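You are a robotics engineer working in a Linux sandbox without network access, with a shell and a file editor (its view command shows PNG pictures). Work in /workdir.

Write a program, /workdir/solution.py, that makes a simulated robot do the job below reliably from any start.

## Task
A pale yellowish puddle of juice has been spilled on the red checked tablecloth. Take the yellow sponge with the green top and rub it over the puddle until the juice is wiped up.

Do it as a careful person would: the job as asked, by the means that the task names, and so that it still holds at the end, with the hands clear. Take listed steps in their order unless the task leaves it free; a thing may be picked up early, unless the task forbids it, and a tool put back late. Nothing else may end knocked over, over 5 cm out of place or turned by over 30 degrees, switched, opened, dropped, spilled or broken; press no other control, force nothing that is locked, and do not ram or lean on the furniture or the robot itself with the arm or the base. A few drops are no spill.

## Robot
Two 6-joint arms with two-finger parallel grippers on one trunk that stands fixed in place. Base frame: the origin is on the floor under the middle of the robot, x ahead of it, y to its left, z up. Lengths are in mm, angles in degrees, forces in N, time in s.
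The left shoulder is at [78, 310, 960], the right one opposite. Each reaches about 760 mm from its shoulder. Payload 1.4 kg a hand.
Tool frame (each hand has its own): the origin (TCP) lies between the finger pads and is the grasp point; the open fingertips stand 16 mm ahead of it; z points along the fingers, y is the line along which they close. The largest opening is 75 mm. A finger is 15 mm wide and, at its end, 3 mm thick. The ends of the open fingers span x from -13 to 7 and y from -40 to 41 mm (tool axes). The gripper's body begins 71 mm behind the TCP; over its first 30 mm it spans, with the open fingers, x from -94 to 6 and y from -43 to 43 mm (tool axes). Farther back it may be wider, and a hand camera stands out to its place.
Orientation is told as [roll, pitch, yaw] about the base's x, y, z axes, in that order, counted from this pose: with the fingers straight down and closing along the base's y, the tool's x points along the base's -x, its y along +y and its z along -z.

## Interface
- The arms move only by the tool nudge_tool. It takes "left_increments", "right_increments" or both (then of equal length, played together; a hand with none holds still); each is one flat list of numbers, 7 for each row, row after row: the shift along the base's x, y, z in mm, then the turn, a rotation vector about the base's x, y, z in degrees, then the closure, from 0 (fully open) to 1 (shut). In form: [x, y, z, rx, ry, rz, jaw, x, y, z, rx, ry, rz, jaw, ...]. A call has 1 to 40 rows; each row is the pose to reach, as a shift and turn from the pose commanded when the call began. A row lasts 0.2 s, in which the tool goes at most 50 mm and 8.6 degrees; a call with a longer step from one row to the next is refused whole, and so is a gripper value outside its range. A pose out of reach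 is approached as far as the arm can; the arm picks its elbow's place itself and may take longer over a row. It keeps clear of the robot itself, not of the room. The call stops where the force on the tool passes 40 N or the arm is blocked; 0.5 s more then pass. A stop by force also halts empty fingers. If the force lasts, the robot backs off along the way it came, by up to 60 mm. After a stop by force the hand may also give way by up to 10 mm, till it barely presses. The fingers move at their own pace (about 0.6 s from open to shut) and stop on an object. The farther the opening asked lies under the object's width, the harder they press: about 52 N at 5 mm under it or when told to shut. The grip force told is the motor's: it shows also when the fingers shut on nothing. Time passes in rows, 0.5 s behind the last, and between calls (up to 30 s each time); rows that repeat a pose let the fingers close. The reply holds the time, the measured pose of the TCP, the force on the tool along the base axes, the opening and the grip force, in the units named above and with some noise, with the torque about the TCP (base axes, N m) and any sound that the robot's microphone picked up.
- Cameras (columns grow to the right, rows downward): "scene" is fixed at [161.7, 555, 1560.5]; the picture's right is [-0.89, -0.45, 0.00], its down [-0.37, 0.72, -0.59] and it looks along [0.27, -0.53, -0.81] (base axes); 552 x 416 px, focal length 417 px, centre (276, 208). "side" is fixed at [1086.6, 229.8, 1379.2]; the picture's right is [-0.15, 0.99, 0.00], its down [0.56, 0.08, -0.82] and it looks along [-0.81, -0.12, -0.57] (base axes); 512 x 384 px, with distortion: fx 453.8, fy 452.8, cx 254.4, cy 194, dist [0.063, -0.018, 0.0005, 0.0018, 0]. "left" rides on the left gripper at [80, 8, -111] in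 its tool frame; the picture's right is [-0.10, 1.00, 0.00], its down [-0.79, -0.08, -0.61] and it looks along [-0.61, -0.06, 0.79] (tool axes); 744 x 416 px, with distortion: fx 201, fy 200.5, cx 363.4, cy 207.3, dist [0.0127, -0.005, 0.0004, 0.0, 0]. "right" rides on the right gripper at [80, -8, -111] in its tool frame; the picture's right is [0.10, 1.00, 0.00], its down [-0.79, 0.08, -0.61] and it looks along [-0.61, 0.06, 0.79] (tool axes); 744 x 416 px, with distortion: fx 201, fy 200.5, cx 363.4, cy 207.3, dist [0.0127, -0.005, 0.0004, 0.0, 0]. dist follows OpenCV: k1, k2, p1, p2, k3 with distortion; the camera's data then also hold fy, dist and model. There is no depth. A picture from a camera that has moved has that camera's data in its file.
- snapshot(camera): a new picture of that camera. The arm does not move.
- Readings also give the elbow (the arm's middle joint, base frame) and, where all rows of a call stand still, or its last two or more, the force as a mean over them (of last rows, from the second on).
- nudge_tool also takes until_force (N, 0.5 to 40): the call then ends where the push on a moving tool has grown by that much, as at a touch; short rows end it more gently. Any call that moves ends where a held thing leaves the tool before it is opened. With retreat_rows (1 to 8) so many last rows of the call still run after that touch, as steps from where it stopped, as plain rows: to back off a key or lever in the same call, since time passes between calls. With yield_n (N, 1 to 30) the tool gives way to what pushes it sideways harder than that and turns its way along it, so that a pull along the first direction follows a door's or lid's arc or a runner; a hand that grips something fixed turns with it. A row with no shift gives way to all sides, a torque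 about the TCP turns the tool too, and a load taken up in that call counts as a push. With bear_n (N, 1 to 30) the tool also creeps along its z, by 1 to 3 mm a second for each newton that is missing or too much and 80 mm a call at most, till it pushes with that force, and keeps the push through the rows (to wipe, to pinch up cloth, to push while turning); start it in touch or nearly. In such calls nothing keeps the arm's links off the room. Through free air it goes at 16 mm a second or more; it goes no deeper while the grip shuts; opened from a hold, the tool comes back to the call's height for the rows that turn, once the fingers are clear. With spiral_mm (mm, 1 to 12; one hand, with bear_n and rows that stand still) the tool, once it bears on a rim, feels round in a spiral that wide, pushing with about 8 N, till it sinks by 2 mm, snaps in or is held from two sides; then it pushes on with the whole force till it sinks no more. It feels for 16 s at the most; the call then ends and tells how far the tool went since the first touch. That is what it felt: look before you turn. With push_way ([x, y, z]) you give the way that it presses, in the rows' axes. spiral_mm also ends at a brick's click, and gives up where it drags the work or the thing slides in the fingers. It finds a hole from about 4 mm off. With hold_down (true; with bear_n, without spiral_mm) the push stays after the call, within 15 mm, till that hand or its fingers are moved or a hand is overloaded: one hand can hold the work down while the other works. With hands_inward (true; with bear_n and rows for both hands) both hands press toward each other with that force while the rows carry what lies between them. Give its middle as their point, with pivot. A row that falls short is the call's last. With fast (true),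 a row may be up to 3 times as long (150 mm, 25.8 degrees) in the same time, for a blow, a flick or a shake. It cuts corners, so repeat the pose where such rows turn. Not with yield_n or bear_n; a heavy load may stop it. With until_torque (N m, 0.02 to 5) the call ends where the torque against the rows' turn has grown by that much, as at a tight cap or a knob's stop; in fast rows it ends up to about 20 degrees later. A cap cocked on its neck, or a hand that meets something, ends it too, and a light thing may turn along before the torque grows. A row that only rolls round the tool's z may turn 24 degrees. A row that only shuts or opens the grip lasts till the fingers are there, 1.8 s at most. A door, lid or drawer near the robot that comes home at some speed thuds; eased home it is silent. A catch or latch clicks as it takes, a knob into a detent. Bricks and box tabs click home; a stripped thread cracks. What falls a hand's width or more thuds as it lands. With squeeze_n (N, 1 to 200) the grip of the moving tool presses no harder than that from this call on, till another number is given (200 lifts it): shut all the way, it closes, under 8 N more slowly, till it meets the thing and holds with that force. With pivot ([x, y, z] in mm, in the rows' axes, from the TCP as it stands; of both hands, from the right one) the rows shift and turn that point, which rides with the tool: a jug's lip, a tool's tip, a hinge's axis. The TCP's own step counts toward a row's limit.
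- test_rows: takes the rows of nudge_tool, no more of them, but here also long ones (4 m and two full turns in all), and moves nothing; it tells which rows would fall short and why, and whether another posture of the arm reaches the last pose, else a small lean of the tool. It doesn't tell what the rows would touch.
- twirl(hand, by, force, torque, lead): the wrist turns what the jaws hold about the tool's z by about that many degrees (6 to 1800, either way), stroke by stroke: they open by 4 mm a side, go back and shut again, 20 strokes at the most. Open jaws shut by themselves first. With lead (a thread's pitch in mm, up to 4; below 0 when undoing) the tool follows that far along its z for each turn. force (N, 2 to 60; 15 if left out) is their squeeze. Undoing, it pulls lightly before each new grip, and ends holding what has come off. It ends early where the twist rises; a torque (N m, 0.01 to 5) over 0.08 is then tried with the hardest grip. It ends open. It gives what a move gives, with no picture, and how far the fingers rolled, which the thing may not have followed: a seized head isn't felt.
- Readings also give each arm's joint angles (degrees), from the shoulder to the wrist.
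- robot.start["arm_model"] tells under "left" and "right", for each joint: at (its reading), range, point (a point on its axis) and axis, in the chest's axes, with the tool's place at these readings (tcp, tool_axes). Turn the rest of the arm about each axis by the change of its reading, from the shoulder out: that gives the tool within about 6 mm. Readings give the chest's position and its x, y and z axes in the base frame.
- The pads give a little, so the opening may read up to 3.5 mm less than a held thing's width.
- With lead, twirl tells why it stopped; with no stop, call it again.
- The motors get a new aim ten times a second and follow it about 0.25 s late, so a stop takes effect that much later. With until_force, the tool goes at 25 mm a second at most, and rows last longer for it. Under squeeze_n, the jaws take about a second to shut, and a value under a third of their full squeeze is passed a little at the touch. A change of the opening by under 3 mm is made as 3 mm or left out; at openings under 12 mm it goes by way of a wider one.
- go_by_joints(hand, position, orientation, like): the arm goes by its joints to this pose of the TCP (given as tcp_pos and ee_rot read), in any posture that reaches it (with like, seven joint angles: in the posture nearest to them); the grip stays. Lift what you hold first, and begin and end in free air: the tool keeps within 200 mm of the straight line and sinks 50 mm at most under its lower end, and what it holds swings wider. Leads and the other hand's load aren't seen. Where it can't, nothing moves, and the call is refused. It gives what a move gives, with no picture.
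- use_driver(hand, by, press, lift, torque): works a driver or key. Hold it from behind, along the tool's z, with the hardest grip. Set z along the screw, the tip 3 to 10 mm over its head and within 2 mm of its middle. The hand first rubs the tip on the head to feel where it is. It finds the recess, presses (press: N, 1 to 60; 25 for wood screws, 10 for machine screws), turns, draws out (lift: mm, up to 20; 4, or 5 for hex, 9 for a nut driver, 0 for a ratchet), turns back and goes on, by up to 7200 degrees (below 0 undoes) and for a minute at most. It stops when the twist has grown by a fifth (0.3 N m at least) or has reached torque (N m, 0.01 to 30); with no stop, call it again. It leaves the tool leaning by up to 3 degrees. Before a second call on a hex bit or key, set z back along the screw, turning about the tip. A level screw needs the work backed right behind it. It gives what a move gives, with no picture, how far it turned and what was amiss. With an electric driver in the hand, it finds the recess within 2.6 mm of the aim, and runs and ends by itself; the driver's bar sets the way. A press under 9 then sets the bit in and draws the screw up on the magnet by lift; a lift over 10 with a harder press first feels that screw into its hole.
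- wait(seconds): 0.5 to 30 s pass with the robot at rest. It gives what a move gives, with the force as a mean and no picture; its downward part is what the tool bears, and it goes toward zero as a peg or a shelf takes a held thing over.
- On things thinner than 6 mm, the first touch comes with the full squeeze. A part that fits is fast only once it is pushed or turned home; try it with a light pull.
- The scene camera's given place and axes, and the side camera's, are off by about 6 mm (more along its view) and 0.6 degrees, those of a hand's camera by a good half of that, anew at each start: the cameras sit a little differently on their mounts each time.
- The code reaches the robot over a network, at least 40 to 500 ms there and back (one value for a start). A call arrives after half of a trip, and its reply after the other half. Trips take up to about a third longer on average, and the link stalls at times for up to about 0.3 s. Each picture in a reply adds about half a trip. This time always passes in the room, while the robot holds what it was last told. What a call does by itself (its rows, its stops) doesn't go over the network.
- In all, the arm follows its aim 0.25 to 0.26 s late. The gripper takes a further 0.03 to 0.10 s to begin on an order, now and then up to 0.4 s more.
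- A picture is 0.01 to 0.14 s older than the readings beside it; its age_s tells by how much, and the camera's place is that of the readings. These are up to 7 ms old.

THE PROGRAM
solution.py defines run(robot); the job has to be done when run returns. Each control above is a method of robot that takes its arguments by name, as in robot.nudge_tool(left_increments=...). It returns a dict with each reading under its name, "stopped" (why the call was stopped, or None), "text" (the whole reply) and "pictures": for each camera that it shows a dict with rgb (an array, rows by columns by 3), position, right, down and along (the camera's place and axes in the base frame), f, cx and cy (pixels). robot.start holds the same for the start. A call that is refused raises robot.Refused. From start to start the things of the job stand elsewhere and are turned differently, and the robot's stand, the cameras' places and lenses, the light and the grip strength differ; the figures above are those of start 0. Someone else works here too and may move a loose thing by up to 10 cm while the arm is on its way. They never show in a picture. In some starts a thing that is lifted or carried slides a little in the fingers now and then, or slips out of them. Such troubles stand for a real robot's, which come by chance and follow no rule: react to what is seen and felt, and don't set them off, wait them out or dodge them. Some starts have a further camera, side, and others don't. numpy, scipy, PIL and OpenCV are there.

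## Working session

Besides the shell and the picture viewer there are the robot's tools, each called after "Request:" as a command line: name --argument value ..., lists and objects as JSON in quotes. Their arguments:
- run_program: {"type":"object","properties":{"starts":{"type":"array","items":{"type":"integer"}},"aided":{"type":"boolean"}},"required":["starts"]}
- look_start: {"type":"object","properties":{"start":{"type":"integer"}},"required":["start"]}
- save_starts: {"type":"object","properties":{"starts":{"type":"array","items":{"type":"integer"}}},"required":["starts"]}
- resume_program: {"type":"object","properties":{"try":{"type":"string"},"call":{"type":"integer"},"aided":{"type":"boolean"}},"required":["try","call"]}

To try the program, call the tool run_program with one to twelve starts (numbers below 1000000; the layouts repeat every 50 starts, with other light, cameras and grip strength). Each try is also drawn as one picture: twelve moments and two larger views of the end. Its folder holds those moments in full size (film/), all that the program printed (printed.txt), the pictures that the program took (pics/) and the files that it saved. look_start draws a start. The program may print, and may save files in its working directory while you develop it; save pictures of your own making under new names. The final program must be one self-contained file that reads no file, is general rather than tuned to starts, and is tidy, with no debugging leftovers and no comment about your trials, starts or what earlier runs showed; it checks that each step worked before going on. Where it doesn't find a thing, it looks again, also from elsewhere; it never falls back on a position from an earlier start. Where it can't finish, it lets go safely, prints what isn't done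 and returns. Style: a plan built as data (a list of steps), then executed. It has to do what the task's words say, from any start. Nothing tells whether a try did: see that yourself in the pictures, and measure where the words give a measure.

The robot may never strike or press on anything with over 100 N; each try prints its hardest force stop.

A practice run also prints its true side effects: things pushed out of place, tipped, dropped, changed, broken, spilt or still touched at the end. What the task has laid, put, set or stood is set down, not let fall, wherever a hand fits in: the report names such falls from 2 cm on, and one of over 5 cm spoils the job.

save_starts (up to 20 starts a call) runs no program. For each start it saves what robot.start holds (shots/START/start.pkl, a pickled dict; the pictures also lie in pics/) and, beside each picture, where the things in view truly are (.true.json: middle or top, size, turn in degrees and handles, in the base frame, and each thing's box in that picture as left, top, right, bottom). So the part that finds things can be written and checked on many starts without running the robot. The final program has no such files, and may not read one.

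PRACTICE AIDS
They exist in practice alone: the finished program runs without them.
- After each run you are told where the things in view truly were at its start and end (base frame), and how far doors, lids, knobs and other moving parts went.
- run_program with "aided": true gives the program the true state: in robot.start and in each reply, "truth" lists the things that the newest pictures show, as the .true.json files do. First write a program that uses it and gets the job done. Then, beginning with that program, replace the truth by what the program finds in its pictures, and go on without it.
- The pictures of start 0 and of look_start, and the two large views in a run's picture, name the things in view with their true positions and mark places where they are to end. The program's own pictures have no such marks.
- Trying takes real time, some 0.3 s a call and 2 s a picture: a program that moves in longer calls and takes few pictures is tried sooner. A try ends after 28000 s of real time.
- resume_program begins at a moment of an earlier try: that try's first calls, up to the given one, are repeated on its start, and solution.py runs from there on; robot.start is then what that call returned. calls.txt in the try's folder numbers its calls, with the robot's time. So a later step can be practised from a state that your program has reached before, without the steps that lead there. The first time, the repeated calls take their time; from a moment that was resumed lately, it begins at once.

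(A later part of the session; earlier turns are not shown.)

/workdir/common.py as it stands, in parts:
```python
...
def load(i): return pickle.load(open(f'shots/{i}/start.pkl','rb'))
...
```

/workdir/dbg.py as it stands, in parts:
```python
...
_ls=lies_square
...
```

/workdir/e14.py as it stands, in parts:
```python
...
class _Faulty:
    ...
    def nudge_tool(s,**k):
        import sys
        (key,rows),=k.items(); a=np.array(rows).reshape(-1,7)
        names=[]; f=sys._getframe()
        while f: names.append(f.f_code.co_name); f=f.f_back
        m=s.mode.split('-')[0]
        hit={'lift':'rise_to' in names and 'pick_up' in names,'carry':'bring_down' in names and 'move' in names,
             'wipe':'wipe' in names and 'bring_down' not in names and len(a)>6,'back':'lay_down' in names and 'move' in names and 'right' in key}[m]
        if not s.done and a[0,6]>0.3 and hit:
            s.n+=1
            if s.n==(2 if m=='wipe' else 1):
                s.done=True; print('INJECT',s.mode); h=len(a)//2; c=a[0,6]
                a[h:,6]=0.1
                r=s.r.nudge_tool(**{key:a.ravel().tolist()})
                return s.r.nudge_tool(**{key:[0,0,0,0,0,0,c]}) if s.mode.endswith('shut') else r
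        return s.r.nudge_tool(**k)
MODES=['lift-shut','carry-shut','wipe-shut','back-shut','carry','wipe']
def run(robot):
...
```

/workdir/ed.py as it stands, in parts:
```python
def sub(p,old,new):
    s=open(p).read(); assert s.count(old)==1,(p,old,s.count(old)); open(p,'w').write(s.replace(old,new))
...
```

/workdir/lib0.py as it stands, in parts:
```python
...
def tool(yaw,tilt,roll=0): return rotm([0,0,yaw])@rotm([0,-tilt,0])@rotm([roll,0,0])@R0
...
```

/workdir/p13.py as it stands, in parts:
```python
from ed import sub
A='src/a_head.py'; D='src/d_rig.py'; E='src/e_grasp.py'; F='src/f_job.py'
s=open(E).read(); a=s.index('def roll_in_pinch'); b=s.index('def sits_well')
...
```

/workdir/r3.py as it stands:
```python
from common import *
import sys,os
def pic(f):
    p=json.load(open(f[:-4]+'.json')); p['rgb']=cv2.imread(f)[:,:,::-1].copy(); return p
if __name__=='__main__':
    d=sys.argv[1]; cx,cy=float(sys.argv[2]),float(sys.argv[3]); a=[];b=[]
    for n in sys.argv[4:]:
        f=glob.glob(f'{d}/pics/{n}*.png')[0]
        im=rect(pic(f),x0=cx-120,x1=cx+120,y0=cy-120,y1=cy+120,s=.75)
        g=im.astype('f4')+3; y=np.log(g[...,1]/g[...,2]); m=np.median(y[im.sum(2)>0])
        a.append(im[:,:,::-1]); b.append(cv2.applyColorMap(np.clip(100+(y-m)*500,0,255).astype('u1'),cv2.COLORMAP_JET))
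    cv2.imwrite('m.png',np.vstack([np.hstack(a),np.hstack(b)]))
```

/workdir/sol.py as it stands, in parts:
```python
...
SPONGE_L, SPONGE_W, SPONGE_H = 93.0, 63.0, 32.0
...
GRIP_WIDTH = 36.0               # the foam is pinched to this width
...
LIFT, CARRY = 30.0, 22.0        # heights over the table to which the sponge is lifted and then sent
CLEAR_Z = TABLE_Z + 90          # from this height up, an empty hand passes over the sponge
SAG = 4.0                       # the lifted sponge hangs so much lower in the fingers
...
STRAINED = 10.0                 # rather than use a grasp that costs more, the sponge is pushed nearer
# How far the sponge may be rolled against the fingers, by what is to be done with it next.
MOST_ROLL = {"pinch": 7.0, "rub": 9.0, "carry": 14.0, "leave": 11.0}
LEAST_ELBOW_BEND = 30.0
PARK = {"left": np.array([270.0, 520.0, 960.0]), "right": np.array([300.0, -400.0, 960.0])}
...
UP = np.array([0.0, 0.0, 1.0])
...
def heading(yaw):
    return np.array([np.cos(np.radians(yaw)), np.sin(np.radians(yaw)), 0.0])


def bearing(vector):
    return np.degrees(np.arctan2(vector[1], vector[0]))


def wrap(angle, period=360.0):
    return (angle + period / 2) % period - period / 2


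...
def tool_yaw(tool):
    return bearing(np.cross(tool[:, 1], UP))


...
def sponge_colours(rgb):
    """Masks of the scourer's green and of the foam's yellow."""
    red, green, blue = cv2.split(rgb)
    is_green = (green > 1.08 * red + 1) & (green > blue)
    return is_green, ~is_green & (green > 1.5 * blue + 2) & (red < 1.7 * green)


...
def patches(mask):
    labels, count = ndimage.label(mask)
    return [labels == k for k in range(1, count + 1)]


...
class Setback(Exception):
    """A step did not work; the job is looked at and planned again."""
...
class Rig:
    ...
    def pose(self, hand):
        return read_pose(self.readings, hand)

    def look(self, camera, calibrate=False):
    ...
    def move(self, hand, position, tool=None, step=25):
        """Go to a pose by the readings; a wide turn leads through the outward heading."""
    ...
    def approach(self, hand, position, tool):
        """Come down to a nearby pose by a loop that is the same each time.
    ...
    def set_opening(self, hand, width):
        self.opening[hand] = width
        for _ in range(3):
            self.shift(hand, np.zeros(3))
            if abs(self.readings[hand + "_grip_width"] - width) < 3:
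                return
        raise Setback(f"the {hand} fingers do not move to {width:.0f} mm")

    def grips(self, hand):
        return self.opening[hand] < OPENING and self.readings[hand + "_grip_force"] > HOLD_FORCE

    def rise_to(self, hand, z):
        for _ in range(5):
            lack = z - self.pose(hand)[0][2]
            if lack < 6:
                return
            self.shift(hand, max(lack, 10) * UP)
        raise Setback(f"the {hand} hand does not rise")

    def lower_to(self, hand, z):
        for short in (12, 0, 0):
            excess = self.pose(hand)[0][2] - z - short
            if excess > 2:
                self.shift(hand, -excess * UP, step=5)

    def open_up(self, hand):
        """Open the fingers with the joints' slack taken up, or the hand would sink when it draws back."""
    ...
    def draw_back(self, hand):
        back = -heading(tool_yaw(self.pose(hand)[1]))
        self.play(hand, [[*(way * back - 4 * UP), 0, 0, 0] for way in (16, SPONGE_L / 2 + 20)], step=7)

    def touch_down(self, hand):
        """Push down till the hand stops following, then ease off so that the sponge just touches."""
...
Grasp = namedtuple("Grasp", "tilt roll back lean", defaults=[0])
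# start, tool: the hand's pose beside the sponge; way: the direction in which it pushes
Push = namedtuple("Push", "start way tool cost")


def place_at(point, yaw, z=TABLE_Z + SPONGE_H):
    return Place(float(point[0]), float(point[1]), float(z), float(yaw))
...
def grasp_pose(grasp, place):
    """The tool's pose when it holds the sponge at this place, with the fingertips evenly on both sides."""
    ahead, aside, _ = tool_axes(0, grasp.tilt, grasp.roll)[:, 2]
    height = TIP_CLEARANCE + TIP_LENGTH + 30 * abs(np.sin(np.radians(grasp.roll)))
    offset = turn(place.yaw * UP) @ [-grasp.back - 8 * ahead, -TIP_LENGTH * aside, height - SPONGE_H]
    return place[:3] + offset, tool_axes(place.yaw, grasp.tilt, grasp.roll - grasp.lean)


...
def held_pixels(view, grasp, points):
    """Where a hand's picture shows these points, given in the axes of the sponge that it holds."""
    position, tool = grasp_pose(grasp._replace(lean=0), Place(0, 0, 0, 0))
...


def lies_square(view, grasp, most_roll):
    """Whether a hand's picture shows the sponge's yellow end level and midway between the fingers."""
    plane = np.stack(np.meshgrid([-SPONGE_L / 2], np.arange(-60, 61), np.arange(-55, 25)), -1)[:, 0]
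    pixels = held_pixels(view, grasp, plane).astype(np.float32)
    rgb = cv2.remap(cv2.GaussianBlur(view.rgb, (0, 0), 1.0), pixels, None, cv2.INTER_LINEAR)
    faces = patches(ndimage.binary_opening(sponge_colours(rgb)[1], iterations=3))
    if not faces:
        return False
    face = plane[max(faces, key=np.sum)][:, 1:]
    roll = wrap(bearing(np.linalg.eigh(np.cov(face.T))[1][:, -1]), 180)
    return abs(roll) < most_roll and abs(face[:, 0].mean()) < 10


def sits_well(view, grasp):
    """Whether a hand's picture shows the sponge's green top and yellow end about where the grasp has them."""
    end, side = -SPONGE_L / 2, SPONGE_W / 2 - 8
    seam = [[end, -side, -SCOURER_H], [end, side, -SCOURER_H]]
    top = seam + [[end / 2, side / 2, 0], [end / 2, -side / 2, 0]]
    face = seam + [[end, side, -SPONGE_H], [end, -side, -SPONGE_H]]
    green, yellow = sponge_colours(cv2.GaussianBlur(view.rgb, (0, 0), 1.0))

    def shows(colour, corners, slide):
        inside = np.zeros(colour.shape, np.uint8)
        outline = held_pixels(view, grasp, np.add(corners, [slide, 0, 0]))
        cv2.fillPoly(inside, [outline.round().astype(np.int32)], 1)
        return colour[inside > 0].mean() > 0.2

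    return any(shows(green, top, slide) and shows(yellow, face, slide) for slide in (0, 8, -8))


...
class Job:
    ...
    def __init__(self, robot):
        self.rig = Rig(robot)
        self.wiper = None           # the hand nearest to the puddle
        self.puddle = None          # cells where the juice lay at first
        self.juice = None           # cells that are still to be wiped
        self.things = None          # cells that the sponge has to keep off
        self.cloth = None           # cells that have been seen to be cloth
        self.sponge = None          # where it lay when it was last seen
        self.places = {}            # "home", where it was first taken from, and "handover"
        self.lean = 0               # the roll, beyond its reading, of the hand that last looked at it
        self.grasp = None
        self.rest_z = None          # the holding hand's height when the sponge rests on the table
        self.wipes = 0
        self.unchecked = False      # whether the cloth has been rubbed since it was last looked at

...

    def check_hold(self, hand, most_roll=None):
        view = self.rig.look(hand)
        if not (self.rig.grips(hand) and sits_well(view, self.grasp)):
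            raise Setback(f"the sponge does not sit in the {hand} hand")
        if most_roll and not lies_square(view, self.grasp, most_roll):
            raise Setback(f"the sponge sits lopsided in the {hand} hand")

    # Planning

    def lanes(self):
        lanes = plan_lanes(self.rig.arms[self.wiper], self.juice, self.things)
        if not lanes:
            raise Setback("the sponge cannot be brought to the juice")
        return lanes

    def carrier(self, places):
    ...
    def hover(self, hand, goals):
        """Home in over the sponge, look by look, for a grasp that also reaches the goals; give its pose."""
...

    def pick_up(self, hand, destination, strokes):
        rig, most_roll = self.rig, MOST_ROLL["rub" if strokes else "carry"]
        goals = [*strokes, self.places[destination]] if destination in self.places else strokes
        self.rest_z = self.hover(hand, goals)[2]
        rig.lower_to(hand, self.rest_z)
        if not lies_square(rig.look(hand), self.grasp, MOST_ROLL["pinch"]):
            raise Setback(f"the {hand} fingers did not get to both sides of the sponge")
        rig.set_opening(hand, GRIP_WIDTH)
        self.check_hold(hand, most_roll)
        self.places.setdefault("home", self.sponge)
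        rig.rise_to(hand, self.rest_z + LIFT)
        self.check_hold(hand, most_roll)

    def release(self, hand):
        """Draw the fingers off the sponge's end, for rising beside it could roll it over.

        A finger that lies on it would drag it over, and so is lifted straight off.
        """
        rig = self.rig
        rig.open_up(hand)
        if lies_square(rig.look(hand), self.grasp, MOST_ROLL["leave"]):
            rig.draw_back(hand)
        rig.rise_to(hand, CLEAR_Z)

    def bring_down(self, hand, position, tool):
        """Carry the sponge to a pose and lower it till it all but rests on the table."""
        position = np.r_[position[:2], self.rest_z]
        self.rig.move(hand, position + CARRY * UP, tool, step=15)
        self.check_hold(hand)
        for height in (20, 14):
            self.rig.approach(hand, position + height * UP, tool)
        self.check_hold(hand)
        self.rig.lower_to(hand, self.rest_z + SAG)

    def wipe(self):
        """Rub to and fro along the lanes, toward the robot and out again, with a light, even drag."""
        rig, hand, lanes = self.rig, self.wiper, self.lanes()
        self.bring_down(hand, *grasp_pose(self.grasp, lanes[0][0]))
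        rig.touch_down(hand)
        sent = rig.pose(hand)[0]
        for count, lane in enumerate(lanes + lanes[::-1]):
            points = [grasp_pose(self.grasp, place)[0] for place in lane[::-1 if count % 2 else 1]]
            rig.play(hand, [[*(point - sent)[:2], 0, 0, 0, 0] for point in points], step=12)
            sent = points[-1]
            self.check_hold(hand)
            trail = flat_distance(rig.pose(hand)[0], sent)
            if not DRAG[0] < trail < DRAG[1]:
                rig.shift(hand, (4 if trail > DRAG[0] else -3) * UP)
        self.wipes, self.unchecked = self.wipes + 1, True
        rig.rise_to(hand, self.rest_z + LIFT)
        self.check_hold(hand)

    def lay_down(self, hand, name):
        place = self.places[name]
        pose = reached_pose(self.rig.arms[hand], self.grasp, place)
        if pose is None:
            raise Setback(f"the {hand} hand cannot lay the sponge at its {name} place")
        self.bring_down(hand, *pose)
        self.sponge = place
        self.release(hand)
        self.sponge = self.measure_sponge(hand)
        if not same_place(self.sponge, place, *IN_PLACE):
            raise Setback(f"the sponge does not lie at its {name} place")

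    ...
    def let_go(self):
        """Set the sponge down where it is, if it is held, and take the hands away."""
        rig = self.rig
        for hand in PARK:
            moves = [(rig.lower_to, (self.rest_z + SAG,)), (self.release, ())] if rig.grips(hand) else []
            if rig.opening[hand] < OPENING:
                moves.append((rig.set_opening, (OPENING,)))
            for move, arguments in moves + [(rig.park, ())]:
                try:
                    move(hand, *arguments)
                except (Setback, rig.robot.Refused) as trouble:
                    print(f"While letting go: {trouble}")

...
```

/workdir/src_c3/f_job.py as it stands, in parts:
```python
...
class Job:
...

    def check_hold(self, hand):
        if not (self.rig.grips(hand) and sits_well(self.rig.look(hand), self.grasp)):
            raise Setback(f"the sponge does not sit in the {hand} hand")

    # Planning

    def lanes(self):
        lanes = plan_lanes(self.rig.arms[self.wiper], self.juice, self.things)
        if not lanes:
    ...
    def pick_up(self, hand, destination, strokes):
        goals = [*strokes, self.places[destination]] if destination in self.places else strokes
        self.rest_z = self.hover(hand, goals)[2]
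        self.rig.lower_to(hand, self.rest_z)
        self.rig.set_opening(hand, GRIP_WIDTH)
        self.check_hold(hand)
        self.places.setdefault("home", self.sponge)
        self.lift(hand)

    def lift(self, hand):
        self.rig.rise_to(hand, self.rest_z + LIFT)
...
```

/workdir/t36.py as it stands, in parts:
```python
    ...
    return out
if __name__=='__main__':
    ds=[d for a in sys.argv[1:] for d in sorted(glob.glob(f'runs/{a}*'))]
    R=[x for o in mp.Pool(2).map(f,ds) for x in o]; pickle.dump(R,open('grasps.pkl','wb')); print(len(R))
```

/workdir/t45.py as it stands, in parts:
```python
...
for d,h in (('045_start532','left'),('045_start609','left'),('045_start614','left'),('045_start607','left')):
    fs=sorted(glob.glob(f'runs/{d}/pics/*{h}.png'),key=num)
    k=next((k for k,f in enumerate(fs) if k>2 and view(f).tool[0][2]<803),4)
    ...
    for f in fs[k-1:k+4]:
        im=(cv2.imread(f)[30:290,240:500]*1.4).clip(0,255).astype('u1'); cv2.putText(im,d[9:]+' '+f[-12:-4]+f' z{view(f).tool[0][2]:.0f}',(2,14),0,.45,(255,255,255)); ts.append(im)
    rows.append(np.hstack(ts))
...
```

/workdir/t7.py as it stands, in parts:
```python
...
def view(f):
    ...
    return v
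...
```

Request:
run_program --starts '[700,703,706,708,715,716,719,701,710,713]'

```text
start 700: the program ran to its end; ended at 118 s after 77 calls; force stops 0; side effects: none; picture: runs/048_start700/film.png
truly, at the start (base frame, mm): sponge middle [524.0, 10.0, 776.0]; chilli middle [708.0, -185.0, 763.0], turned -89.0 degrees; chilli middle [709.0, -151.0, 764.0], turned -90.0 degrees; turmeric root middle [709.0, -284.0, 768.0], turned -90.0 degrees; chilli middle [709.0, -123.0, 763.0], turned -95.0 degrees; turmeric root middle [698.0, -331.0, 768.0], turned -90.0 degrees; chilli middle [708.0, -84.0, 763.0], turned -93.0 degrees; chilli middle [709.0, -53.0, 764.0], turned -90.0 degrees; white lid middle [705.0, -435.0, 875.0], turned -90.0 degrees
truly, at the end (base frame, mm): sponge middle [527.0, 13.0, 776.0]; white lid middle [705.0, -435.0, 875.0], turned -90.0 degrees; empty jar middle [705.0, -435.0, 819.0], turned -90.0 degrees; turmeric root middle [698.0, -331.0, 768.0], turned -90.0 degrees
INJECT lift-shut
Done: the juice is wiped up and the sponge is laid down

start 703: the program ran to its end; ended at 185 s after 121 calls; force stops 0; side effects: none; picture: runs/048_start703/film.png
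truly, at the start (base frame, mm): sponge middle [448.0, 139.0, 776.0]
truly, at the end (base frame, mm): sponge middle [440.0, 155.0, 776.0]; white lid middle [655.0, -385.0, 875.0], turned -90.0 degrees; empty jar middle [655.0, -385.0, 819.0], turned -90.0 degrees; turmeric root middle [648.0, -281.0, 768.0], turned -90.0 degrees; measuring jug middle [705.0, -500.0, 818.0], turned -30.0 degrees; turmeric root middle [660.0, -234.0, 768.0], turned -90.0 degrees; candle middle [640.0, 365.0, 782.0], turned -90.0 degrees; lemon wedge middle [671.0, 582.0, 770.0], turned -85.0 degrees
INJECT carry
Setback: the sponge does not sit in the right hand
Done: the juice is wiped up and the sponge is laid down

start 706: the program ran to its end; ended at 188 s after 106 calls; force stops 0; side effects: none; picture: runs/048_start706/film.png
truly, at the start (base frame, mm): sponge middle [453.0, 57.0, 776.0]; turmeric slice middle [697.0, 136.0, 767.0], turned 50.0 degrees; turmeric slice middle [702.0, 170.0, 768.0], turned 120.0 degrees; ginger slice middle [699.0, 269.0, 768.0], turned -20.0 degrees; ginger slice middle [704.0, 297.0, 773.0], turned -170.0 degrees; ginger slice middle [702.0, 298.0, 768.0], turned -90.0 degrees; turmeric slice middle [719.0, 153.0, 773.0], turned -170.0 degrees; blue saucer middle [715.0, 145.0, 769.0], turned -90.0 degrees; turmeric slice middle [718.0, 150.0, 768.0], turned -90.0 degrees; white saucer middle [715.0, 280.0, 769.0], turned -90.0 degrees; turmeric slice middle [726.0, 128.0, 769.0], turned -20.0 degrees; ginger slice middle [727.0, 259.0, 767.0], turned 50.0 degrees; chilli middle [709.0, 47.0, 764.0], turned -90.0 degrees; ginger slice middle [733.0, 290.0, 768.0], turned 120.0 degrees; chilli middle [708.0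, 16.0, 763.0], turned -93.0 degrees; candle middle [690.0, 415.0, 782.0], turned -90.0 degrees
truly, at the end (base frame, mm): sponge middle [452.0, 51.0, 776.0]; white lid middle [705.0, -335.0, 875.0], turned -90.0 degrees; empty jar middle [705.0, -335.0, 819.0], turned -90.0 degrees
INJECT wipe
Setback: the sponge does not sit in the right hand
Done: the juice is wiped up and the sponge is laid down

start 708: the program ran to its end; ended at 137 s after 94 calls; force stops 0; side effects: none; picture: runs/048_start708/film.png
truly, at the start (base frame, mm): sponge middle [502.0, 71.0, 776.0]; chilli middle [658.0, -185.0, 763.0], turned -89.0 degrees; chilli middle [659.0, -151.0, 764.0], turned -90.0 degrees; chilli middle [659.0, -123.0, 763.0], turned -95.0 degrees; chilli middle [658.0, -84.0, 763.0], turned -93.0 degrees; chilli middle [659.0, -53.0, 764.0], turned -90.0 degrees; turmeric root middle [659.0, -284.0, 768.0], turned -90.0 degrees; turmeric root middle [648.0, -331.0, 768.0], turned -90.0 degrees; ginger slice middle [649.0, 169.0, 768.0], turned -20.0 degrees; turmeric slice middle [652.0, 70.0, 768.0], turned 120.0 degrees; turmeric slice middle [647.0, 36.0, 767.0], turned 50.0 degrees; ginger slice middle [654.0, 197.0, 773.0], turned -170.0 degrees; ginger slice middle [652.0, 198.0, 768.0], turned -90.0 degrees; turmeric slice middle [669.0, 53.0, 773.0], turned -170.0 degrees; white saucer middle [665.0, 180.0, 769.0], turned -90.0 degrees; blue saucer middle [665.0, 45.0, 769.0], turned -90.0 degrees
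truly, at the end (base frame, mm): sponge middle [497.0, 69.0, 776.0]; white lid middle [655.0, -435.0, 875.0], turned -90.0 degrees; empty jar middle [655.0, -435.0, 819.0], turned -90.0 degrees; turmeric root middle [648.0, -331.0, 768.0], turned -90.0 degrees; turmeric root middle [659.0, -284.0, 768.0], turned -90.0 degrees; lemon wedge middle [671.0, 531.0, 770.0], turned -85.0 degrees; lemon wedge middle [672.0, 577.0, 770.0], turned -98.0 degrees
INJECT carry
Setback: the sponge does not sit in the right hand
Done: the juice is wiped up and the sponge is laid down

start 715: the program ran to its end; ended at 393 s after 223 calls; force stops 0; side effects: sponge tipped; picture: runs/048_start715/film.png
truly, at the start (base frame, mm): sponge middle [447.0, 61.0, 776.0]; chilli middle [658.0, -135.0, 763.0], turned -89.0 degrees; turmeric root middle [659.0, -234.0, 768.0], turned -90.0 degrees; turmeric root middle [648.0, -281.0, 768.0], turned -90.0 degrees; chilli middle [659.0, -101.0, 764.0], turned -90.0 degrees; white lid middle [655.0, -385.0, 875.0], turned -90.0 degrees; chilli middle [659.0, -73.0, 763.0], turned -95.0 degrees; chilli middle [658.0, -34.0, 763.0], turned -93.0 degrees; empty jar middle [655.0, -385.0, 819.0], turned -90.0 degrees; turmeric slice middle [647.0, 86.0, 767.0], turned 50.0 degrees; turmeric slice middle [652.0, 120.0, 768.0], turned 120.0 degrees; chilli middle [659.0, -3.0, 764.0], turned -90.0 degrees; blue saucer middle [665.0, 95.0, 769.0], turned -90.0 degrees; turmeric slice middle [669.0, 103.0, 773.0], turned -170.0 degrees; turmeric slice middle [668.0, 100.0, 768.0], turned -90.0 degrees; ginger slice middle [649.0, 219.0, 768.0], turned -20.0 degrees
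truly, at the end (base frame, mm): sponge middle [539.0, -82.0, 776.0]; white lid middle [655.0, -385.0, 875.0], turned -90.0 degrees; empty jar middle [655.0, -385.0, 819.0], turned -90.0 degrees; turmeric root middle [648.0, -281.0, 768.0], turned -90.0 degrees; candle middle [640.0, 365.0, 782.0], turned -90.0 degrees; measuring jug middle [705.0, -500.0, 818.0], turned -30.0 degrees; turmeric root middle [659.0, -234.0, 768.0], turned -90.0 degrees; lemon wedge middle [671.0, 581.0, 770.0], turned -85.0 degrees
INJECT lift-shut
Setback: the sponge does not sit in the right hand
Setback: the sponge was not found
Setback: the sponge was not found
Setback: the sponge was not found
Setback: the sponge was not found
Setback: the sponge was not found
Setback: the sponge was not found
Setback: the sponge was not found
Setback: the sponge was not found
Setback: the sponge was not found
Setback: the sponge was not found
Setback: the sponge was not found
Setback: the sponge was not found
Setback: the sponge was not found
Not done: the juice is not all wiped up

start 716: the program ran to its end; ended at 146 s after 93 calls; force stops 0; side effects: none; picture: runs/048_start716/film.png
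truly, at the start (base frame, mm): sponge middle [471.0, 23.0, 776.0]; chilli middle [708.0, -185.0, 763.0], turned -89.0 degrees; turmeric root middle [709.0, -284.0, 768.0], turned -90.0 degrees; chilli middle [709.0, -151.0, 764.0], turned -90.0 degrees; turmeric root middle [698.0, -331.0, 768.0], turned -90.0 degrees; white lid middle [705.0, -435.0, 875.0], turned -90.0 degrees; chilli middle [709.0, -123.0, 763.0], turned -95.0 degrees
truly, at the end (base frame, mm): sponge middle [466.0, 19.0, 776.0]; white lid middle [705.0, -435.0, 875.0], turned -90.0 degrees; empty jar middle [705.0, -435.0, 819.0], turned -90.0 degrees
INJECT back-shut
Setback: the sponge does not sit in the right hand
Done: the juice is wiped up and the sponge is laid down

start 719: the program ran to its end; ended at 166 s after 104 calls; force stops 0; side effects: none; picture: runs/048_start719/film.png
truly, at the start (base frame, mm): sponge middle [457.0, 66.0, 776.0]; chilli middle [658.0, -135.0, 763.0], turned -89.0 degrees; turmeric root middle [659.0, -234.0, 768.0], turned -90.0 degrees; turmeric root middle [648.0, -281.0, 768.0], turned -90.0 degrees; chilli middle [659.0, -101.0, 764.0], turned -90.0 degrees; white lid middle [655.0, -385.0, 875.0], turned -90.0 degrees; chilli middle [659.0, -73.0, 763.0], turned -95.0 degrees; candle middle [640.0, 365.0, 782.0], turned -90.0 degrees; lemon wedge middle [671.0, 581.0, 770.0], turned -85.0 degrees; chilli middle [658.0, -34.0, 763.0], turned -93.0 degrees; empty jar middle [655.0, -385.0, 819.0], turned -90.0 degrees; lemon wedge middle [672.0, 627.0, 770.0], turned -98.0 degrees; chilli middle [659.0, -3.0, 764.0], turned -90.0 degrees; steel plate middle [690.0, 605.0, 770.0], turned -90.0 degrees; lemon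 wedge middle [702.0, 581.0, 771.0], turned -88.0 degrees; lemon wedge middle [703.0, 630.0, 771.0], turned -91.0 degrees
truly, at the end (base frame, mm): sponge middle [457.0, 64.0, 776.0]; white lid middle [655.0, -385.0, 875.0], turned -90.0 degrees; empty jar middle [655.0, -385.0, 819.0], turned -90.0 degrees; turmeric root middle [648.0, -281.0, 768.0], turned -90.0 degrees; candle middle [640.0, 365.0, 782.0], turned -90.0 degrees; measuring jug middle [705.0, -500.0, 818.0], turned -30.0 degrees; turmeric root middle [659.0, -234.0, 768.0], turned -90.0 degrees; lemon wedge middle [671.0, 581.0, 770.0], turned -85.0 degrees
INJECT wipe
Setback: the sponge does not sit in the right hand
Done: the juice is wiped up and the sponge is laid down

start 701: the program ran to its end; ended at 234 s after 137 calls; force stops 0; side effects: none; picture: runs/048_start701/film.png
truly, at the start (base frame, mm): sponge middle [409.0, 221.0, 776.0]; ginger slice middle [649.0, 219.0, 768.0], turned -20.0 degrees; ginger slice middle [654.0, 247.0, 773.0], turned -170.0 degrees; ginger slice middle [652.0, 248.0, 768.0], turned -90.0 degrees; turmeric slice middle [652.0, 120.0, 768.0], turned 120.0 degrees; white saucer middle [665.0, 230.0, 769.0], turned -90.0 degrees; turmeric slice middle [647.0, 86.0, 767.0], turned 50.0 degrees; ginger slice middle [677.0, 209.0, 767.0], turned 50.0 degrees; turmeric slice middle [669.0, 103.0, 773.0], turned -170.0 degrees; candle middle [640.0, 365.0, 782.0], turned -90.0 degrees; blue saucer middle [665.0, 95.0, 769.0], turned -90.0 degrees; turmeric slice middle [668.0, 100.0, 768.0], turned -90.0 degrees; ginger slice middle [683.0, 240.0, 768.0], turned 120.0 degrees; turmeric slice middle [676.0, 78.0, 769.0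], turned -20.0 degrees; chilli middle [659.0, -3.0, 764.0], turned -90.0 degrees; chilli middle [658.0, -34.0, 763.0], turned -93.0 degrees
truly, at the end (base frame, mm): sponge middle [404.0, 223.0, 776.0]; white lid middle [655.0, -385.0, 875.0], turned -90.0 degrees; empty jar middle [655.0, -385.0, 819.0], turned -90.0 degrees; turmeric root middle [648.0, -281.0, 768.0], turned -90.0 degrees; candle middle [640.0, 365.0, 782.0], turned -90.0 degrees; measuring jug middle [705.0, -500.0, 818.0], turned -30.0 degrees; turmeric root middle [659.0, -234.0, 768.0], turned -90.0 degrees; lemon wedge middle [671.0, 581.0, 770.0], turned -85.0 degrees
INJECT wipe-shut
Done: the juice is wiped up and the sponge is laid down

start 710: the program ran to its end; ended at 190 s after 125 calls; force stops 0; side effects: none; picture: runs/048_start710/film.png
truly, at the start (base frame, mm): sponge middle [529.0, 271.0, 776.0]
truly, at the end (base frame, mm): sponge middle [523.0, 270.0, 776.0]; empty jar middle [705.0, -385.0, 819.0], turned -90.0 degrees
INJECT back-shut
Setback: the sponge does not sit in the right hand
Done: the juice is wiped up and the sponge is laid down

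start 713: the program ran to its end; ended at 217 s after 152 calls; force stops 0; side effects: none; picture: runs/048_start713/film.png
truly, at the start (base frame, mm): sponge middle [483.0, 146.0, 776.0]; ginger slice middle [699.0, 219.0, 768.0], turned -20.0 degrees; turmeric slice middle [702.0, 120.0, 768.0], turned 120.0 degrees; turmeric slice middle [697.0, 86.0, 767.0], turned 50.0 degrees; ginger slice middle [704.0, 248.0, 773.0], turned -170.0 degrees; ginger slice middle [702.0, 248.0, 768.0], turned -90.0 degrees; white saucer middle [715.0, 230.0, 769.0], turned -90.0 degrees; turmeric slice middle [719.0, 103.0, 773.0], turned -170.0 degrees; blue saucer middle [715.0, 95.0, 769.0], turned -90.0 degrees; turmeric slice middle [717.0, 100.0, 768.0], turned -90.0 degrees; ginger slice middle [727.0, 209.0, 767.0], turned 50.0 degrees; candle middle [690.0, 365.0, 782.0], turned -90.0 degrees; turmeric slice middle [726.0, 78.0, 769.0], turned -20.0 degrees; ginger slice middle [733.0, 240.0, 768.0], turned 120.0 degrees; chilli middle [709.0, -3.0, 764.0], turned -90.0 degrees; chilli middle [708.0, -34.0, 763.0], turned -93.0 degrees
truly, at the end (base frame, mm): sponge middle [476.0, 147.0, 776.0]; white lid middle [705.0, -385.0, 875.0], turned -90.0 degrees; empty jar middle [705.0, -385.0, 819.0], turned -90.0 degrees
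INJECT carry
Setback: the sponge does not sit in the left hand
Done: the juice is wiped up and the sponge is laid down
```

```bash
cd /workdir && grep "ROLL\|check_hold\|TEXT\|touch_down\|set_opening\|stroke" runs/048_start715/trace.txt | sed -n 1,32p | cut -c1-170; cat > t49.py <<'EOF'
from t7 import *
num=lambda f:int(f.split('/')[-1].split('_')[0])
rows=[]
for a in sys.argv[1:]:
    d,h=a.split(':')
    fs=sorted(glob.glob(f'runs/{d}/pics/*{h}.png'),key=num)
    k=next((k for k,f in enumerate(fs) if k>2 and view(f).tool[0][2]<803),4)
    ts=[]
    for f in fs[k+1:k+8]:
        im=(cv2.imread(f)[60:270,275:465]*1.4).clip(0,255).astype('u1'); cv2.putText(im,d[9:]+' '+f.split('/')[-1][:3]+f' z{view(f).tool[0][2]:.0f}',(2,14),0,.45,(255,255,255)); ts.append(im)
    rows.append(np.hstack(ts))
cv2.imwrite('m.png',np.vstack(rows))
EOF
python3 t49.py 048_start715:right 048_start700:right 048_start716:right
```

```text
   stroke [443.1, 65.7, 843.4] [0.1, -20.5, 2.5] [-4.5, -4.3, 1.1] 75.0 0.0
   stroke [444.1, 60.9, 832.3] [-0.1, -19.8, 2.2] [1.9, 3.0, 1.2] 75.0 0.1
   ROLL pick_up -1.0 -0.2 True (20, 0, 0, 0)
[28.5] set_opening right 36.0 ->  @[446.2, 61.2, 787.7] [0.1, -20.1, 2.0] F[-0.7, 0.0, 2.7] g37.5/9.2 
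   ROLL check_hold -1.5 -0.2 True (20, 0, 0, 0)
[28.5] check_hold right 9.0 ->  @[446.2, 61.2, 787.7] [0.1, -20.1, 2.0] F[-0.7, 0.0, 2.7] g37.5/9.2 0 Grasp(tilt=20, roll=0, back=0, lean=0) 
   TEXT ['stopped in row 1 (right hand): the held thing left the tool; the commanded pose is now the measured one'] 35.1 4.4
   ROLL check_hold -4.2 -1.5 True (20, 0, 0, 0)
[32.8] check_hold right 9.0 ->  @[443.8, 59.4, 817.5] [-0.9, -19.1, 2.5] F[-0.2, -0.2, -2.2] g35.1/5.1 0 Grasp(tilt=20, roll=0, back=0, lean=0) 
[35.1] check_hold right ->  @[518.4, -9.8, 828.2] [1.0, -21.3, 11.6] F[-9.0, -5.9, -0.2] g35.1/4.3 0 Grasp(tilt=20, roll=0, back=0, lean=0) 
   stroke [516.3, -12.5, 812.9] [0.3, -20.6, 12.4] [-0.4, 1.2, 1.8] 35.1 4.3
   stroke [515.6, -13.1, 804.4] [0.0, -20.1, 12.0] [0.4, 1.4, 2.7] 35.1 4.2
[39.7] check_hold right ->  @[515.6, -13.1, 804.4] [0.0, -20.1, 12.0] F[0.4, 1.4, 2.7] g35.1/4.2 0 Grasp(tilt=20, roll=0, back=0, lean=0) 
[45.3] touch_down right ->  @[518.1, -11.3, 792.0] [0.4, -21.0, 12.0] F[1.8, 1.6, 8.6] g35.6/7.1 
   stroke [534.4, -170.0, 776.5] [0.9, -20.5, 12.5] [-0.3, 2.1, 2.9] 34.2 0.0
[49.7] check_hold right -> EXC @[534.4, -170.0, 776.5] [0.9, -20.5, 12.5] F[-0.3, 2.1, 2.9] g34.2/0.0 0 Grasp(tilt=20, roll=0, back=0, lean=0) 
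[50.9] set_opening right 75.0 ->  @[532.9, -162.9, 778.2] [2.9, -20.5, 12.4] F[0.9, 4.3, 3.8] g74.3/0.1 
```

View /workdir/m.png

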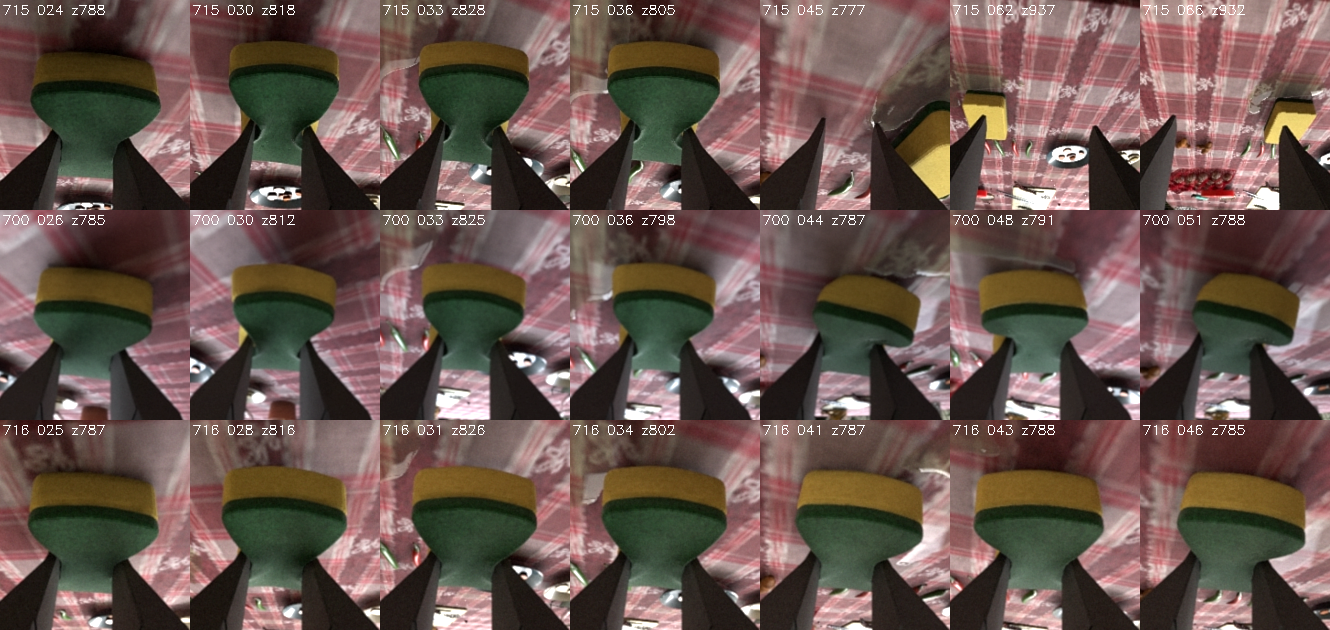

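```bash
cd /workdir && python3 t36.py 02 03 041 042 044 047 048 && cat > t50.py <<'EOF'
from t7 import *
import pickle, multiprocessing as mp
num=lambda f:int(f.split('/')[-1].split('_')[0])
plane=np.stack(np.meshgrid([-SPONGE_L/2],np.arange(-60,61),np.arange(-55,25)),-1)[:,0]
def face(v,g):
    rgb=cv2.remap(cv2.GaussianBlur(v.rgb,(0,0),1.0),held_pixels(v,g,plane).astype('f4'),None,1)
    F=patches(ndimage.binary_opening(sponge_colours(rgb)[1],iterations=3))
    if not F: return [np.nan]*5
    p=plane[max(F,key=np.sum)][:,1:]; w,e=np.linalg.eigh(np.cov(p.T))
    return [wrap(bearing(e[:,-1]),180),*p.mean(0),*np.sqrt(12*w)]
def f(r):
    h=r['f'][0][:-4].split('_')[-1]; d=r['f'][0].split('/pics')[0]
    fs=sorted(glob.glob(d+f'/pics/*{h}.png'),key=num); k=fs.index(r['f'][1]); out=[]
    b=view(fs[k]); yaw=tool_yaw(b.tool[1]); z=b.tool[1][:,2]; g=Grasp(np.degrees(np.arctan2(z@heading(yaw),-z[2])),r['roll'],0)
    for x in fs[k:k+18]:
        v=view(x)
        if v.tool[0][2]>845: break
        out.append([num(x),v.tool[0][2]-b.tool[0][2],*face(v,g)])
    return r['f'][1],g,np.array(out)
if __name__=='__main__':
    R=pickle.load(open('grasps.pkl','rb')); pickle.dump(mp.Pool(2).map(f,R),open('holds.pkl','wb'))
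EOF
python3 t50.py; cat > t51.py <<'EOF'
from sol import *
import pickle
O=pickle.load(open('holds.pkl','rb')); P=[0,1,2,5,25,50,75,95,99,100]
rows=[]
for f,g,A in O:
    if len(A)<4: continue
    w=A[:,6]/A[0,6]; rows.append((w[1:4].min(),f,g,A,w))
print(len(rows),np.percentile([r[0] for r in rows],P).round(2))
print('abs closed',np.percentile([r[3][0,6] for r in rows],P).round(1))
for r in sorted(rows,key=lambda r:r[0])[:14]: print(r[1][5:].replace('pics/',''),np.round(r[2][:2]),r[4].round(2).tolist())
print('whole wipes')
W=[r for r in rows if len(r[4])>10]; print(len(W),np.percentile([np.nanmin(r[4][4:]) for r in W],P).round(2))
for r in sorted(W,key=lambda r:np.nanmin(r[4][4:]))[:12]: print(r[1][5:].replace('pics/',''),np.round(r[2][:2]),r[4].round(2).tolist())
EOF
python3 t51.py
```

```text
249
247 [0.95 0.96 0.96 0.97 0.98 0.99 0.99 1.   1.01 1.03]
abs closed [37.7 48.7 50.2 52.9 55.9 58.4 60.7 63.6 65.9 67.7]
042_start626/023_right.png [40. -0.] [1.0, 1.0, 0.95, 0.96, 0.94, 0.94, 0.94, 0.94, 0.95, 0.94, 0.95, 0.94, 0.96, 0.99, 0.99]
021_start1/021_left.png [10.  0.] [1.0, 1.0, 0.96, 0.96, 0.39]
030_start39/025_left.png [11. -1.] [1.0, 1.0, 0.96, 0.96]
029_start1/023_left.png [10. -0.] [1.0, 1.01, 0.97, 0.96]
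042_start614/025_left.png [26. -2.] [1.0, 0.99, 0.96, 0.97]
030_start30/022_right.png [41.  3.] [1.0, 0.99, 0.98, 0.96, 0.95, 0.95, 0.95, 0.96, 0.95, 0.95, 0.96, 0.96, 0.96, 0.98, 0.98]
031_start83/222_left.png [41.  3.] [1.0, 1.0, 0.97, 0.97]
039_start507/059_right.png [35. -0.] [1.0, 0.97, 0.98, 0.97, 0.95, 0.96, 0.93, 0.96, 0.94, 0.96, 0.94, 0.97, 0.98, 0.97, 0.97]
021_start26/030_right.png [41.  4.] [1.0, 1.0, 0.98, 0.97, 0.96, 0.96, 0.92, 0.96, 0.93, 0.95, 0.95, 0.95, 0.95, 0.99, 0.99, 0.59]
029_start11/024_left.png [20. -0.] [1.0, 0.99, 0.97, 0.97]
037_start14/048_left.png [25. -1.] [1.0, 0.99, 0.97, 0.98]
029_start172/057_right.png [30. -2.] [1.0, 0.98, 0.98, 0.97, 0.9, 0.97, 0.92, 0.96, 0.92, 0.97, 0.94, 0.97, 0.98, 0.98, 0.98]
020_start890114/022_left.png [31. -3.] [1.0, 1.0, 0.97, 0.97]
042_start632/024_left.png [10. -2.] [1.0, 1.01, 0.98, 0.97]
whole wipes
94 [0.46 0.52 0.54 0.55 0.93 0.95 0.96 0.97 0.98 0.98]
021_start19/028_right.png [22.  0.] [1.0, 1.0, 0.99, 1.0, 0.96, 0.98, 0.96, 0.97, 0.97, 0.99, 0.98, 0.99, 0.99, 1.0, 0.99, 0.46]
021_start1/052_right.png [26.  1.] [1.0, 0.99, 1.0, 0.99, 0.97, 0.98, 0.97, 0.99, 0.97, 0.98, 0.97, 0.99, 0.98, 0.99, 0.98, 0.52]
021_start24/052_right.png [40. -0.] [1.0, 0.99, 1.0, 0.99, 0.94, 0.98, 0.95, 0.99, 0.94, 0.99, 0.95, 1.02, 1.02, 1.01, 1.0, 0.54]
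044_start532/023_right.png [30. -8.] [1.0, 0.99, 0.98, 0.98, 0.91, 0.97, 0.9, 0.98, 0.91, 0.98, 0.97, 0.98, 1.01, 0.54]
021_start12/054_right.png [35.  0.] [1.0, 0.99, 0.99, 0.99, 0.98, 0.96, 0.96, 0.95, 0.96, 0.95, 0.97, 0.96, 0.98, 0.98, 0.97, 0.55]
021_start13/053_right.png [35. -3.] [1.0, 0.98, 1.0, 0.98, 0.95, 0.95, 0.93, 0.93, 0.94, 0.93, 0.94, 0.94, 0.95, 0.94, 0.94, 0.55]
042_start625/058_right.png [41. -2.] [1.0, 0.98, 1.0, 0.99, 0.95, 0.99, 0.96, 0.99, 0.95, 0.99, 0.95, 0.99, 0.98, 0.98, 0.98, 0.56]
021_start7/052_right.png [40.  1.] [1.0, 0.99, 0.99, 0.98, 0.95, 0.98, 0.96, 0.98, 0.96, 0.99, 0.97, 0.98, 0.98, 0.98, 0.98, 0.56]
021_start9/079_right.png [25.  1.] [1.0, 0.99, 0.98, 0.97, 0.94, 0.96, 0.95, 0.95, 0.95, 0.95, 0.94, 0.96, 0.97, 0.97, 0.99, 0.57]
039_start521/059_right.png [35.  1.] [1.0, 0.99, 0.99, 0.99, 0.96, 0.99, 0.96, 0.98, 0.97, 0.99, 0.97, 0.98, 0.99, 0.99, 0.99, 0.58]
042_start607/059_right.png [35. -0.] [1.0, 0.99, 1.0, 0.99, 0.95, 0.99, 0.95, 0.99, 0.95, 0.98, 0.96, 0.99, 0.99, 0.99, 0.99, 0.59]
037_start433/085_right.png [35.  7.] [1.0, 0.99, 0.99, 0.99, 0.97, 1.0, 0.97, 1.0, 0.99, 1.0, 0.98, 0.99, 0.99, 0.99, 0.99, 0.59]
```

```bash
cd /workdir && python3 - <<'EOF'
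from sol import *
import pickle
O=pickle.load(open('holds.pkl','rb')); P=[0,1,2,5,25,50,75,95,99,100]
W=[(f,g,A) for f,g,A in O if len(A)>10]
print('prewipe roll',np.percentile([A[3,2] for f,g,A in W],P).round(1)); print('aside',np.percentile([A[3,3] for f,g,A in W],P).round(1))
print('w',np.percentile([A[3,6]/A[0,6] for f,g,A in W],P).round(3))
EOF
cat > p14.py <<'EOF'
from ed import sub
A='src/a_head.py'; D='src/d_rig.py'; E='src/e_grasp.py'; F='src/f_job.py'
s=open(E).read(); a=s.index('def lies_square'); b=s.index('def sits_well')
s=s[:a]+'''def end_face(view, grasp):
    """Measure the sponge's yellow end in a hand's picture, as if it were where the grasp has it."""
    plane = np.stack(np.meshgrid([-SPONGE_L / 2], np.arange(-60, 61), np.arange(-55, 25)), -1)[:, 0]
    pixels = held_pixels(view, grasp, plane).astype(np.float32)
    rgb = cv2.remap(cv2.GaussianBlur(view.rgb, (0, 0), 1.0), pixels, None, cv2.INTER_LINEAR)
    faces = patches(ndimage.binary_opening(sponge_colours(rgb)[1], iterations=3))
    if not faces:
        return EndFace(square=False, width=0.0)
    face = plane[max(faces, key=np.sum)][:, 1:]
    variances, axes = np.linalg.eigh(np.cov(face.T))
    roll, aside = wrap(bearing(axes[:, -1]), 180), face[:, 0].mean()
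    return EndFace(abs(roll) < SQUARE[0] and abs(aside) < SQUARE[1], np.sqrt(12 * variances[-1]))


'''+s[b:]; open(E,'w').write(s)
sub(E,'''Push = namedtuple("Push", "start way tool cost")
''','''Push = namedtuple("Push", "start way tool cost")
# square: whether it lies level and midway between the fingers; width: it seems less the lower it hangs
EndFace = namedtuple("EndFace", "square width")
''')
sub(A,'''# How far the sponge may be rolled against the fingers, by what is to be done with it next.
MOST_ROLL = {"pinch": 7.0, "rub": 9.0, "carry": 14.0, "leave": 11.0}
''','''SQUARE = (8.0, 10.0)            # most roll and offset of a sponge that lies square between the fingers
SLID = 0.92                     # a held sponge that seems narrower by this factor has slid down
''')
s=open(F).read(); a=s.index('    def check_hold'); b=s.index('    # Planning')
s=s[:a]+'''    def check_hold(self, hand):
        """Make sure that the sponge is in the fingers, and give its end as the hand sees it."""
        view = self.rig.look(hand)
        if not (self.rig.grips(hand) and sits_well(view, self.grasp)):
            raise Setback(f"the sponge does not sit in the {hand} hand")
        return end_face(view, self.grasp)

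'''+s[b:]
a=s.index('    def pick_up'); b=s.index('        rig.touch_down(hand)')
s=s[:a]+'''    def pick_up(self, hand, destination, strokes):
        rig = self.rig
        goals = [*strokes, self.places[destination]] if destination in self.places else strokes
        self.rest_z = self.hover(hand, goals)[2]
        rig.lower_to(hand, self.rest_z)
        if not end_face(rig.look(hand), self.grasp).square:
            raise Setback(f"the {hand} fingers did not get to both sides of the sponge")
        rig.set_opening(hand, GRIP_WIDTH)
        self.pinched = self.check_hold(hand)
        self.places.setdefault("home", self.sponge)
        self.lift(hand)

    def lift(self, hand):
        self.rig.rise_to(hand, self.rest_z + LIFT)
        self.check_hold(hand)

    def carry(self, hand, position, tool):
        """Carry the sponge to just over a pose."""
        position = np.r_[position[:2], self.rest_z]
        self.rig.move(hand, position + CARRY * UP, tool, step=15)
        self.check_hold(hand)
        for height in (20, 14):
            self.rig.approach(hand, position + height * UP, tool)

    def set_down(self, hand):
        """Lower the sponge, open the fingers and take them off it.

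        They are drawn off its end, since rising beside it could roll it over;
        but a finger that lies on it would drag it over, and so goes straight up.
        """
        rig = self.rig
        rig.lower_to(hand, self.rest_z + SAG)
        rig.open_up(hand)
        if end_face(rig.look(hand), self.grasp).square:
            rig.draw_back(hand)
        rig.rise_to(hand, CLEAR_Z)

    def wipe(self):
        """Rub to and fro along the lanes, toward the robot and out again, with a light, even drag."""
        rig, hand, lanes = self.rig, self.wiper, self.lanes()
        self.carry(hand, *grasp_pose(self.grasp, lanes[0][0]))
        face = self.check_hold(hand)
        if not face.square or face.width < SLID * self.pinched.width:
            raise Setback("the sponge has slid in the fingers and would roll out if it were rubbed")
        rig.lower_to(hand, self.rest_z + SAG)
'''+s[b:]; open(F,'w').write(s)
sub(F,'''        rig.rise_to(hand, self.rest_z + LIFT)
        self.check_hold(hand)

    def lay_down''','''        self.lift(hand)

    def lay_down''')
sub(F,'''        self.bring_down(hand, *pose)
        self.sponge = place
        self.release(hand)
''','''        self.carry(hand, *pose)
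        self.check_hold(hand)
        self.sponge = place
        self.set_down(hand)
''')
sub(F,'''[(rig.lower_to, (self.rest_z + SAG,)), (self.release, ())] if''','''[(self.set_down, ())] if''')
sub(F,'''        self.rest_z = None ''','''        self.pinched = None         # its end, as the hand saw it when the fingers had just shut
        self.rest_z = None ''')
s=open('dbg.py').read(); s=s[:s.index('_ls=')]
s+='''_ls=end_face
def end_face(view,grasp):
    import sys
    plane=np.stack(np.meshgrid([-SPONGE_L/2],np.arange(-60,61),np.arange(-55,25)),-1)[:,0]
    rgb=cv2.remap(cv2.GaussianBlur(view.rgb,(0,0),1.0),held_pixels(view,grasp,plane).astype(np.float32),None,1)
    f=patches(ndimage.binary_opening(sponge_colours(rgb)[1],iterations=3)); m=(99,99)
    if f: p=plane[max(f,key=np.sum)][:,1:]; m=wrap(bearing(np.linalg.eigh(np.cov(p.T))[1][:,-1]),180),p[:,0].mean()
    r=_ls(view,grasp); print('   ROLL',sys._getframe(1).f_code.co_name,round(m[0],1),round(m[1],1),r.square,round(r.width,1),tuple(grasp),file=_log,flush=True); return r
'''
open('dbg.py','w').write(s)
s=open('e14.py').read().replace("'bring_down'","'carry'").replace("MODES=['lift-shut','carry-shut','wipe-shut','back-shut','carry','wipe']","MODES=['lift-shut']"); open('e15.py','w').write(s)
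EOF
python3 p14.py; ./build.sh e15.py; sed -n '/def let_go/,/def undone/p' src/f_job.py
```

```text
prewipe roll [-3.3 -3.1 -2.9 -1.6 -0.   0.5  1.   2.3  4.7  5.5]
aside [-5.2 -5.1 -5.  -4.2 -2.5 -1.8 -0.1  2.2  3.4  4.1]
w [0.962 0.963 0.967 0.972 0.98  0.984 0.99  0.997 1.004 1.004]
    def let_go(self):
        """Set the sponge down where it is, if it is held, and take the hands away."""
        rig = self.rig
        for hand in PARK:
            moves = [(self.set_down, ())] if rig.grips(hand) else []
            if rig.opening[hand] < OPENING:
                moves.append((rig.set_opening, (OPENING,)))
            for move, arguments in moves + [(rig.park, ())]:
                try:
                    move(hand, *arguments)
                except (Setback, rig.robot.Refused) as trouble:
                    print(f"While letting go: {trouble}")

    def undone(self):
```

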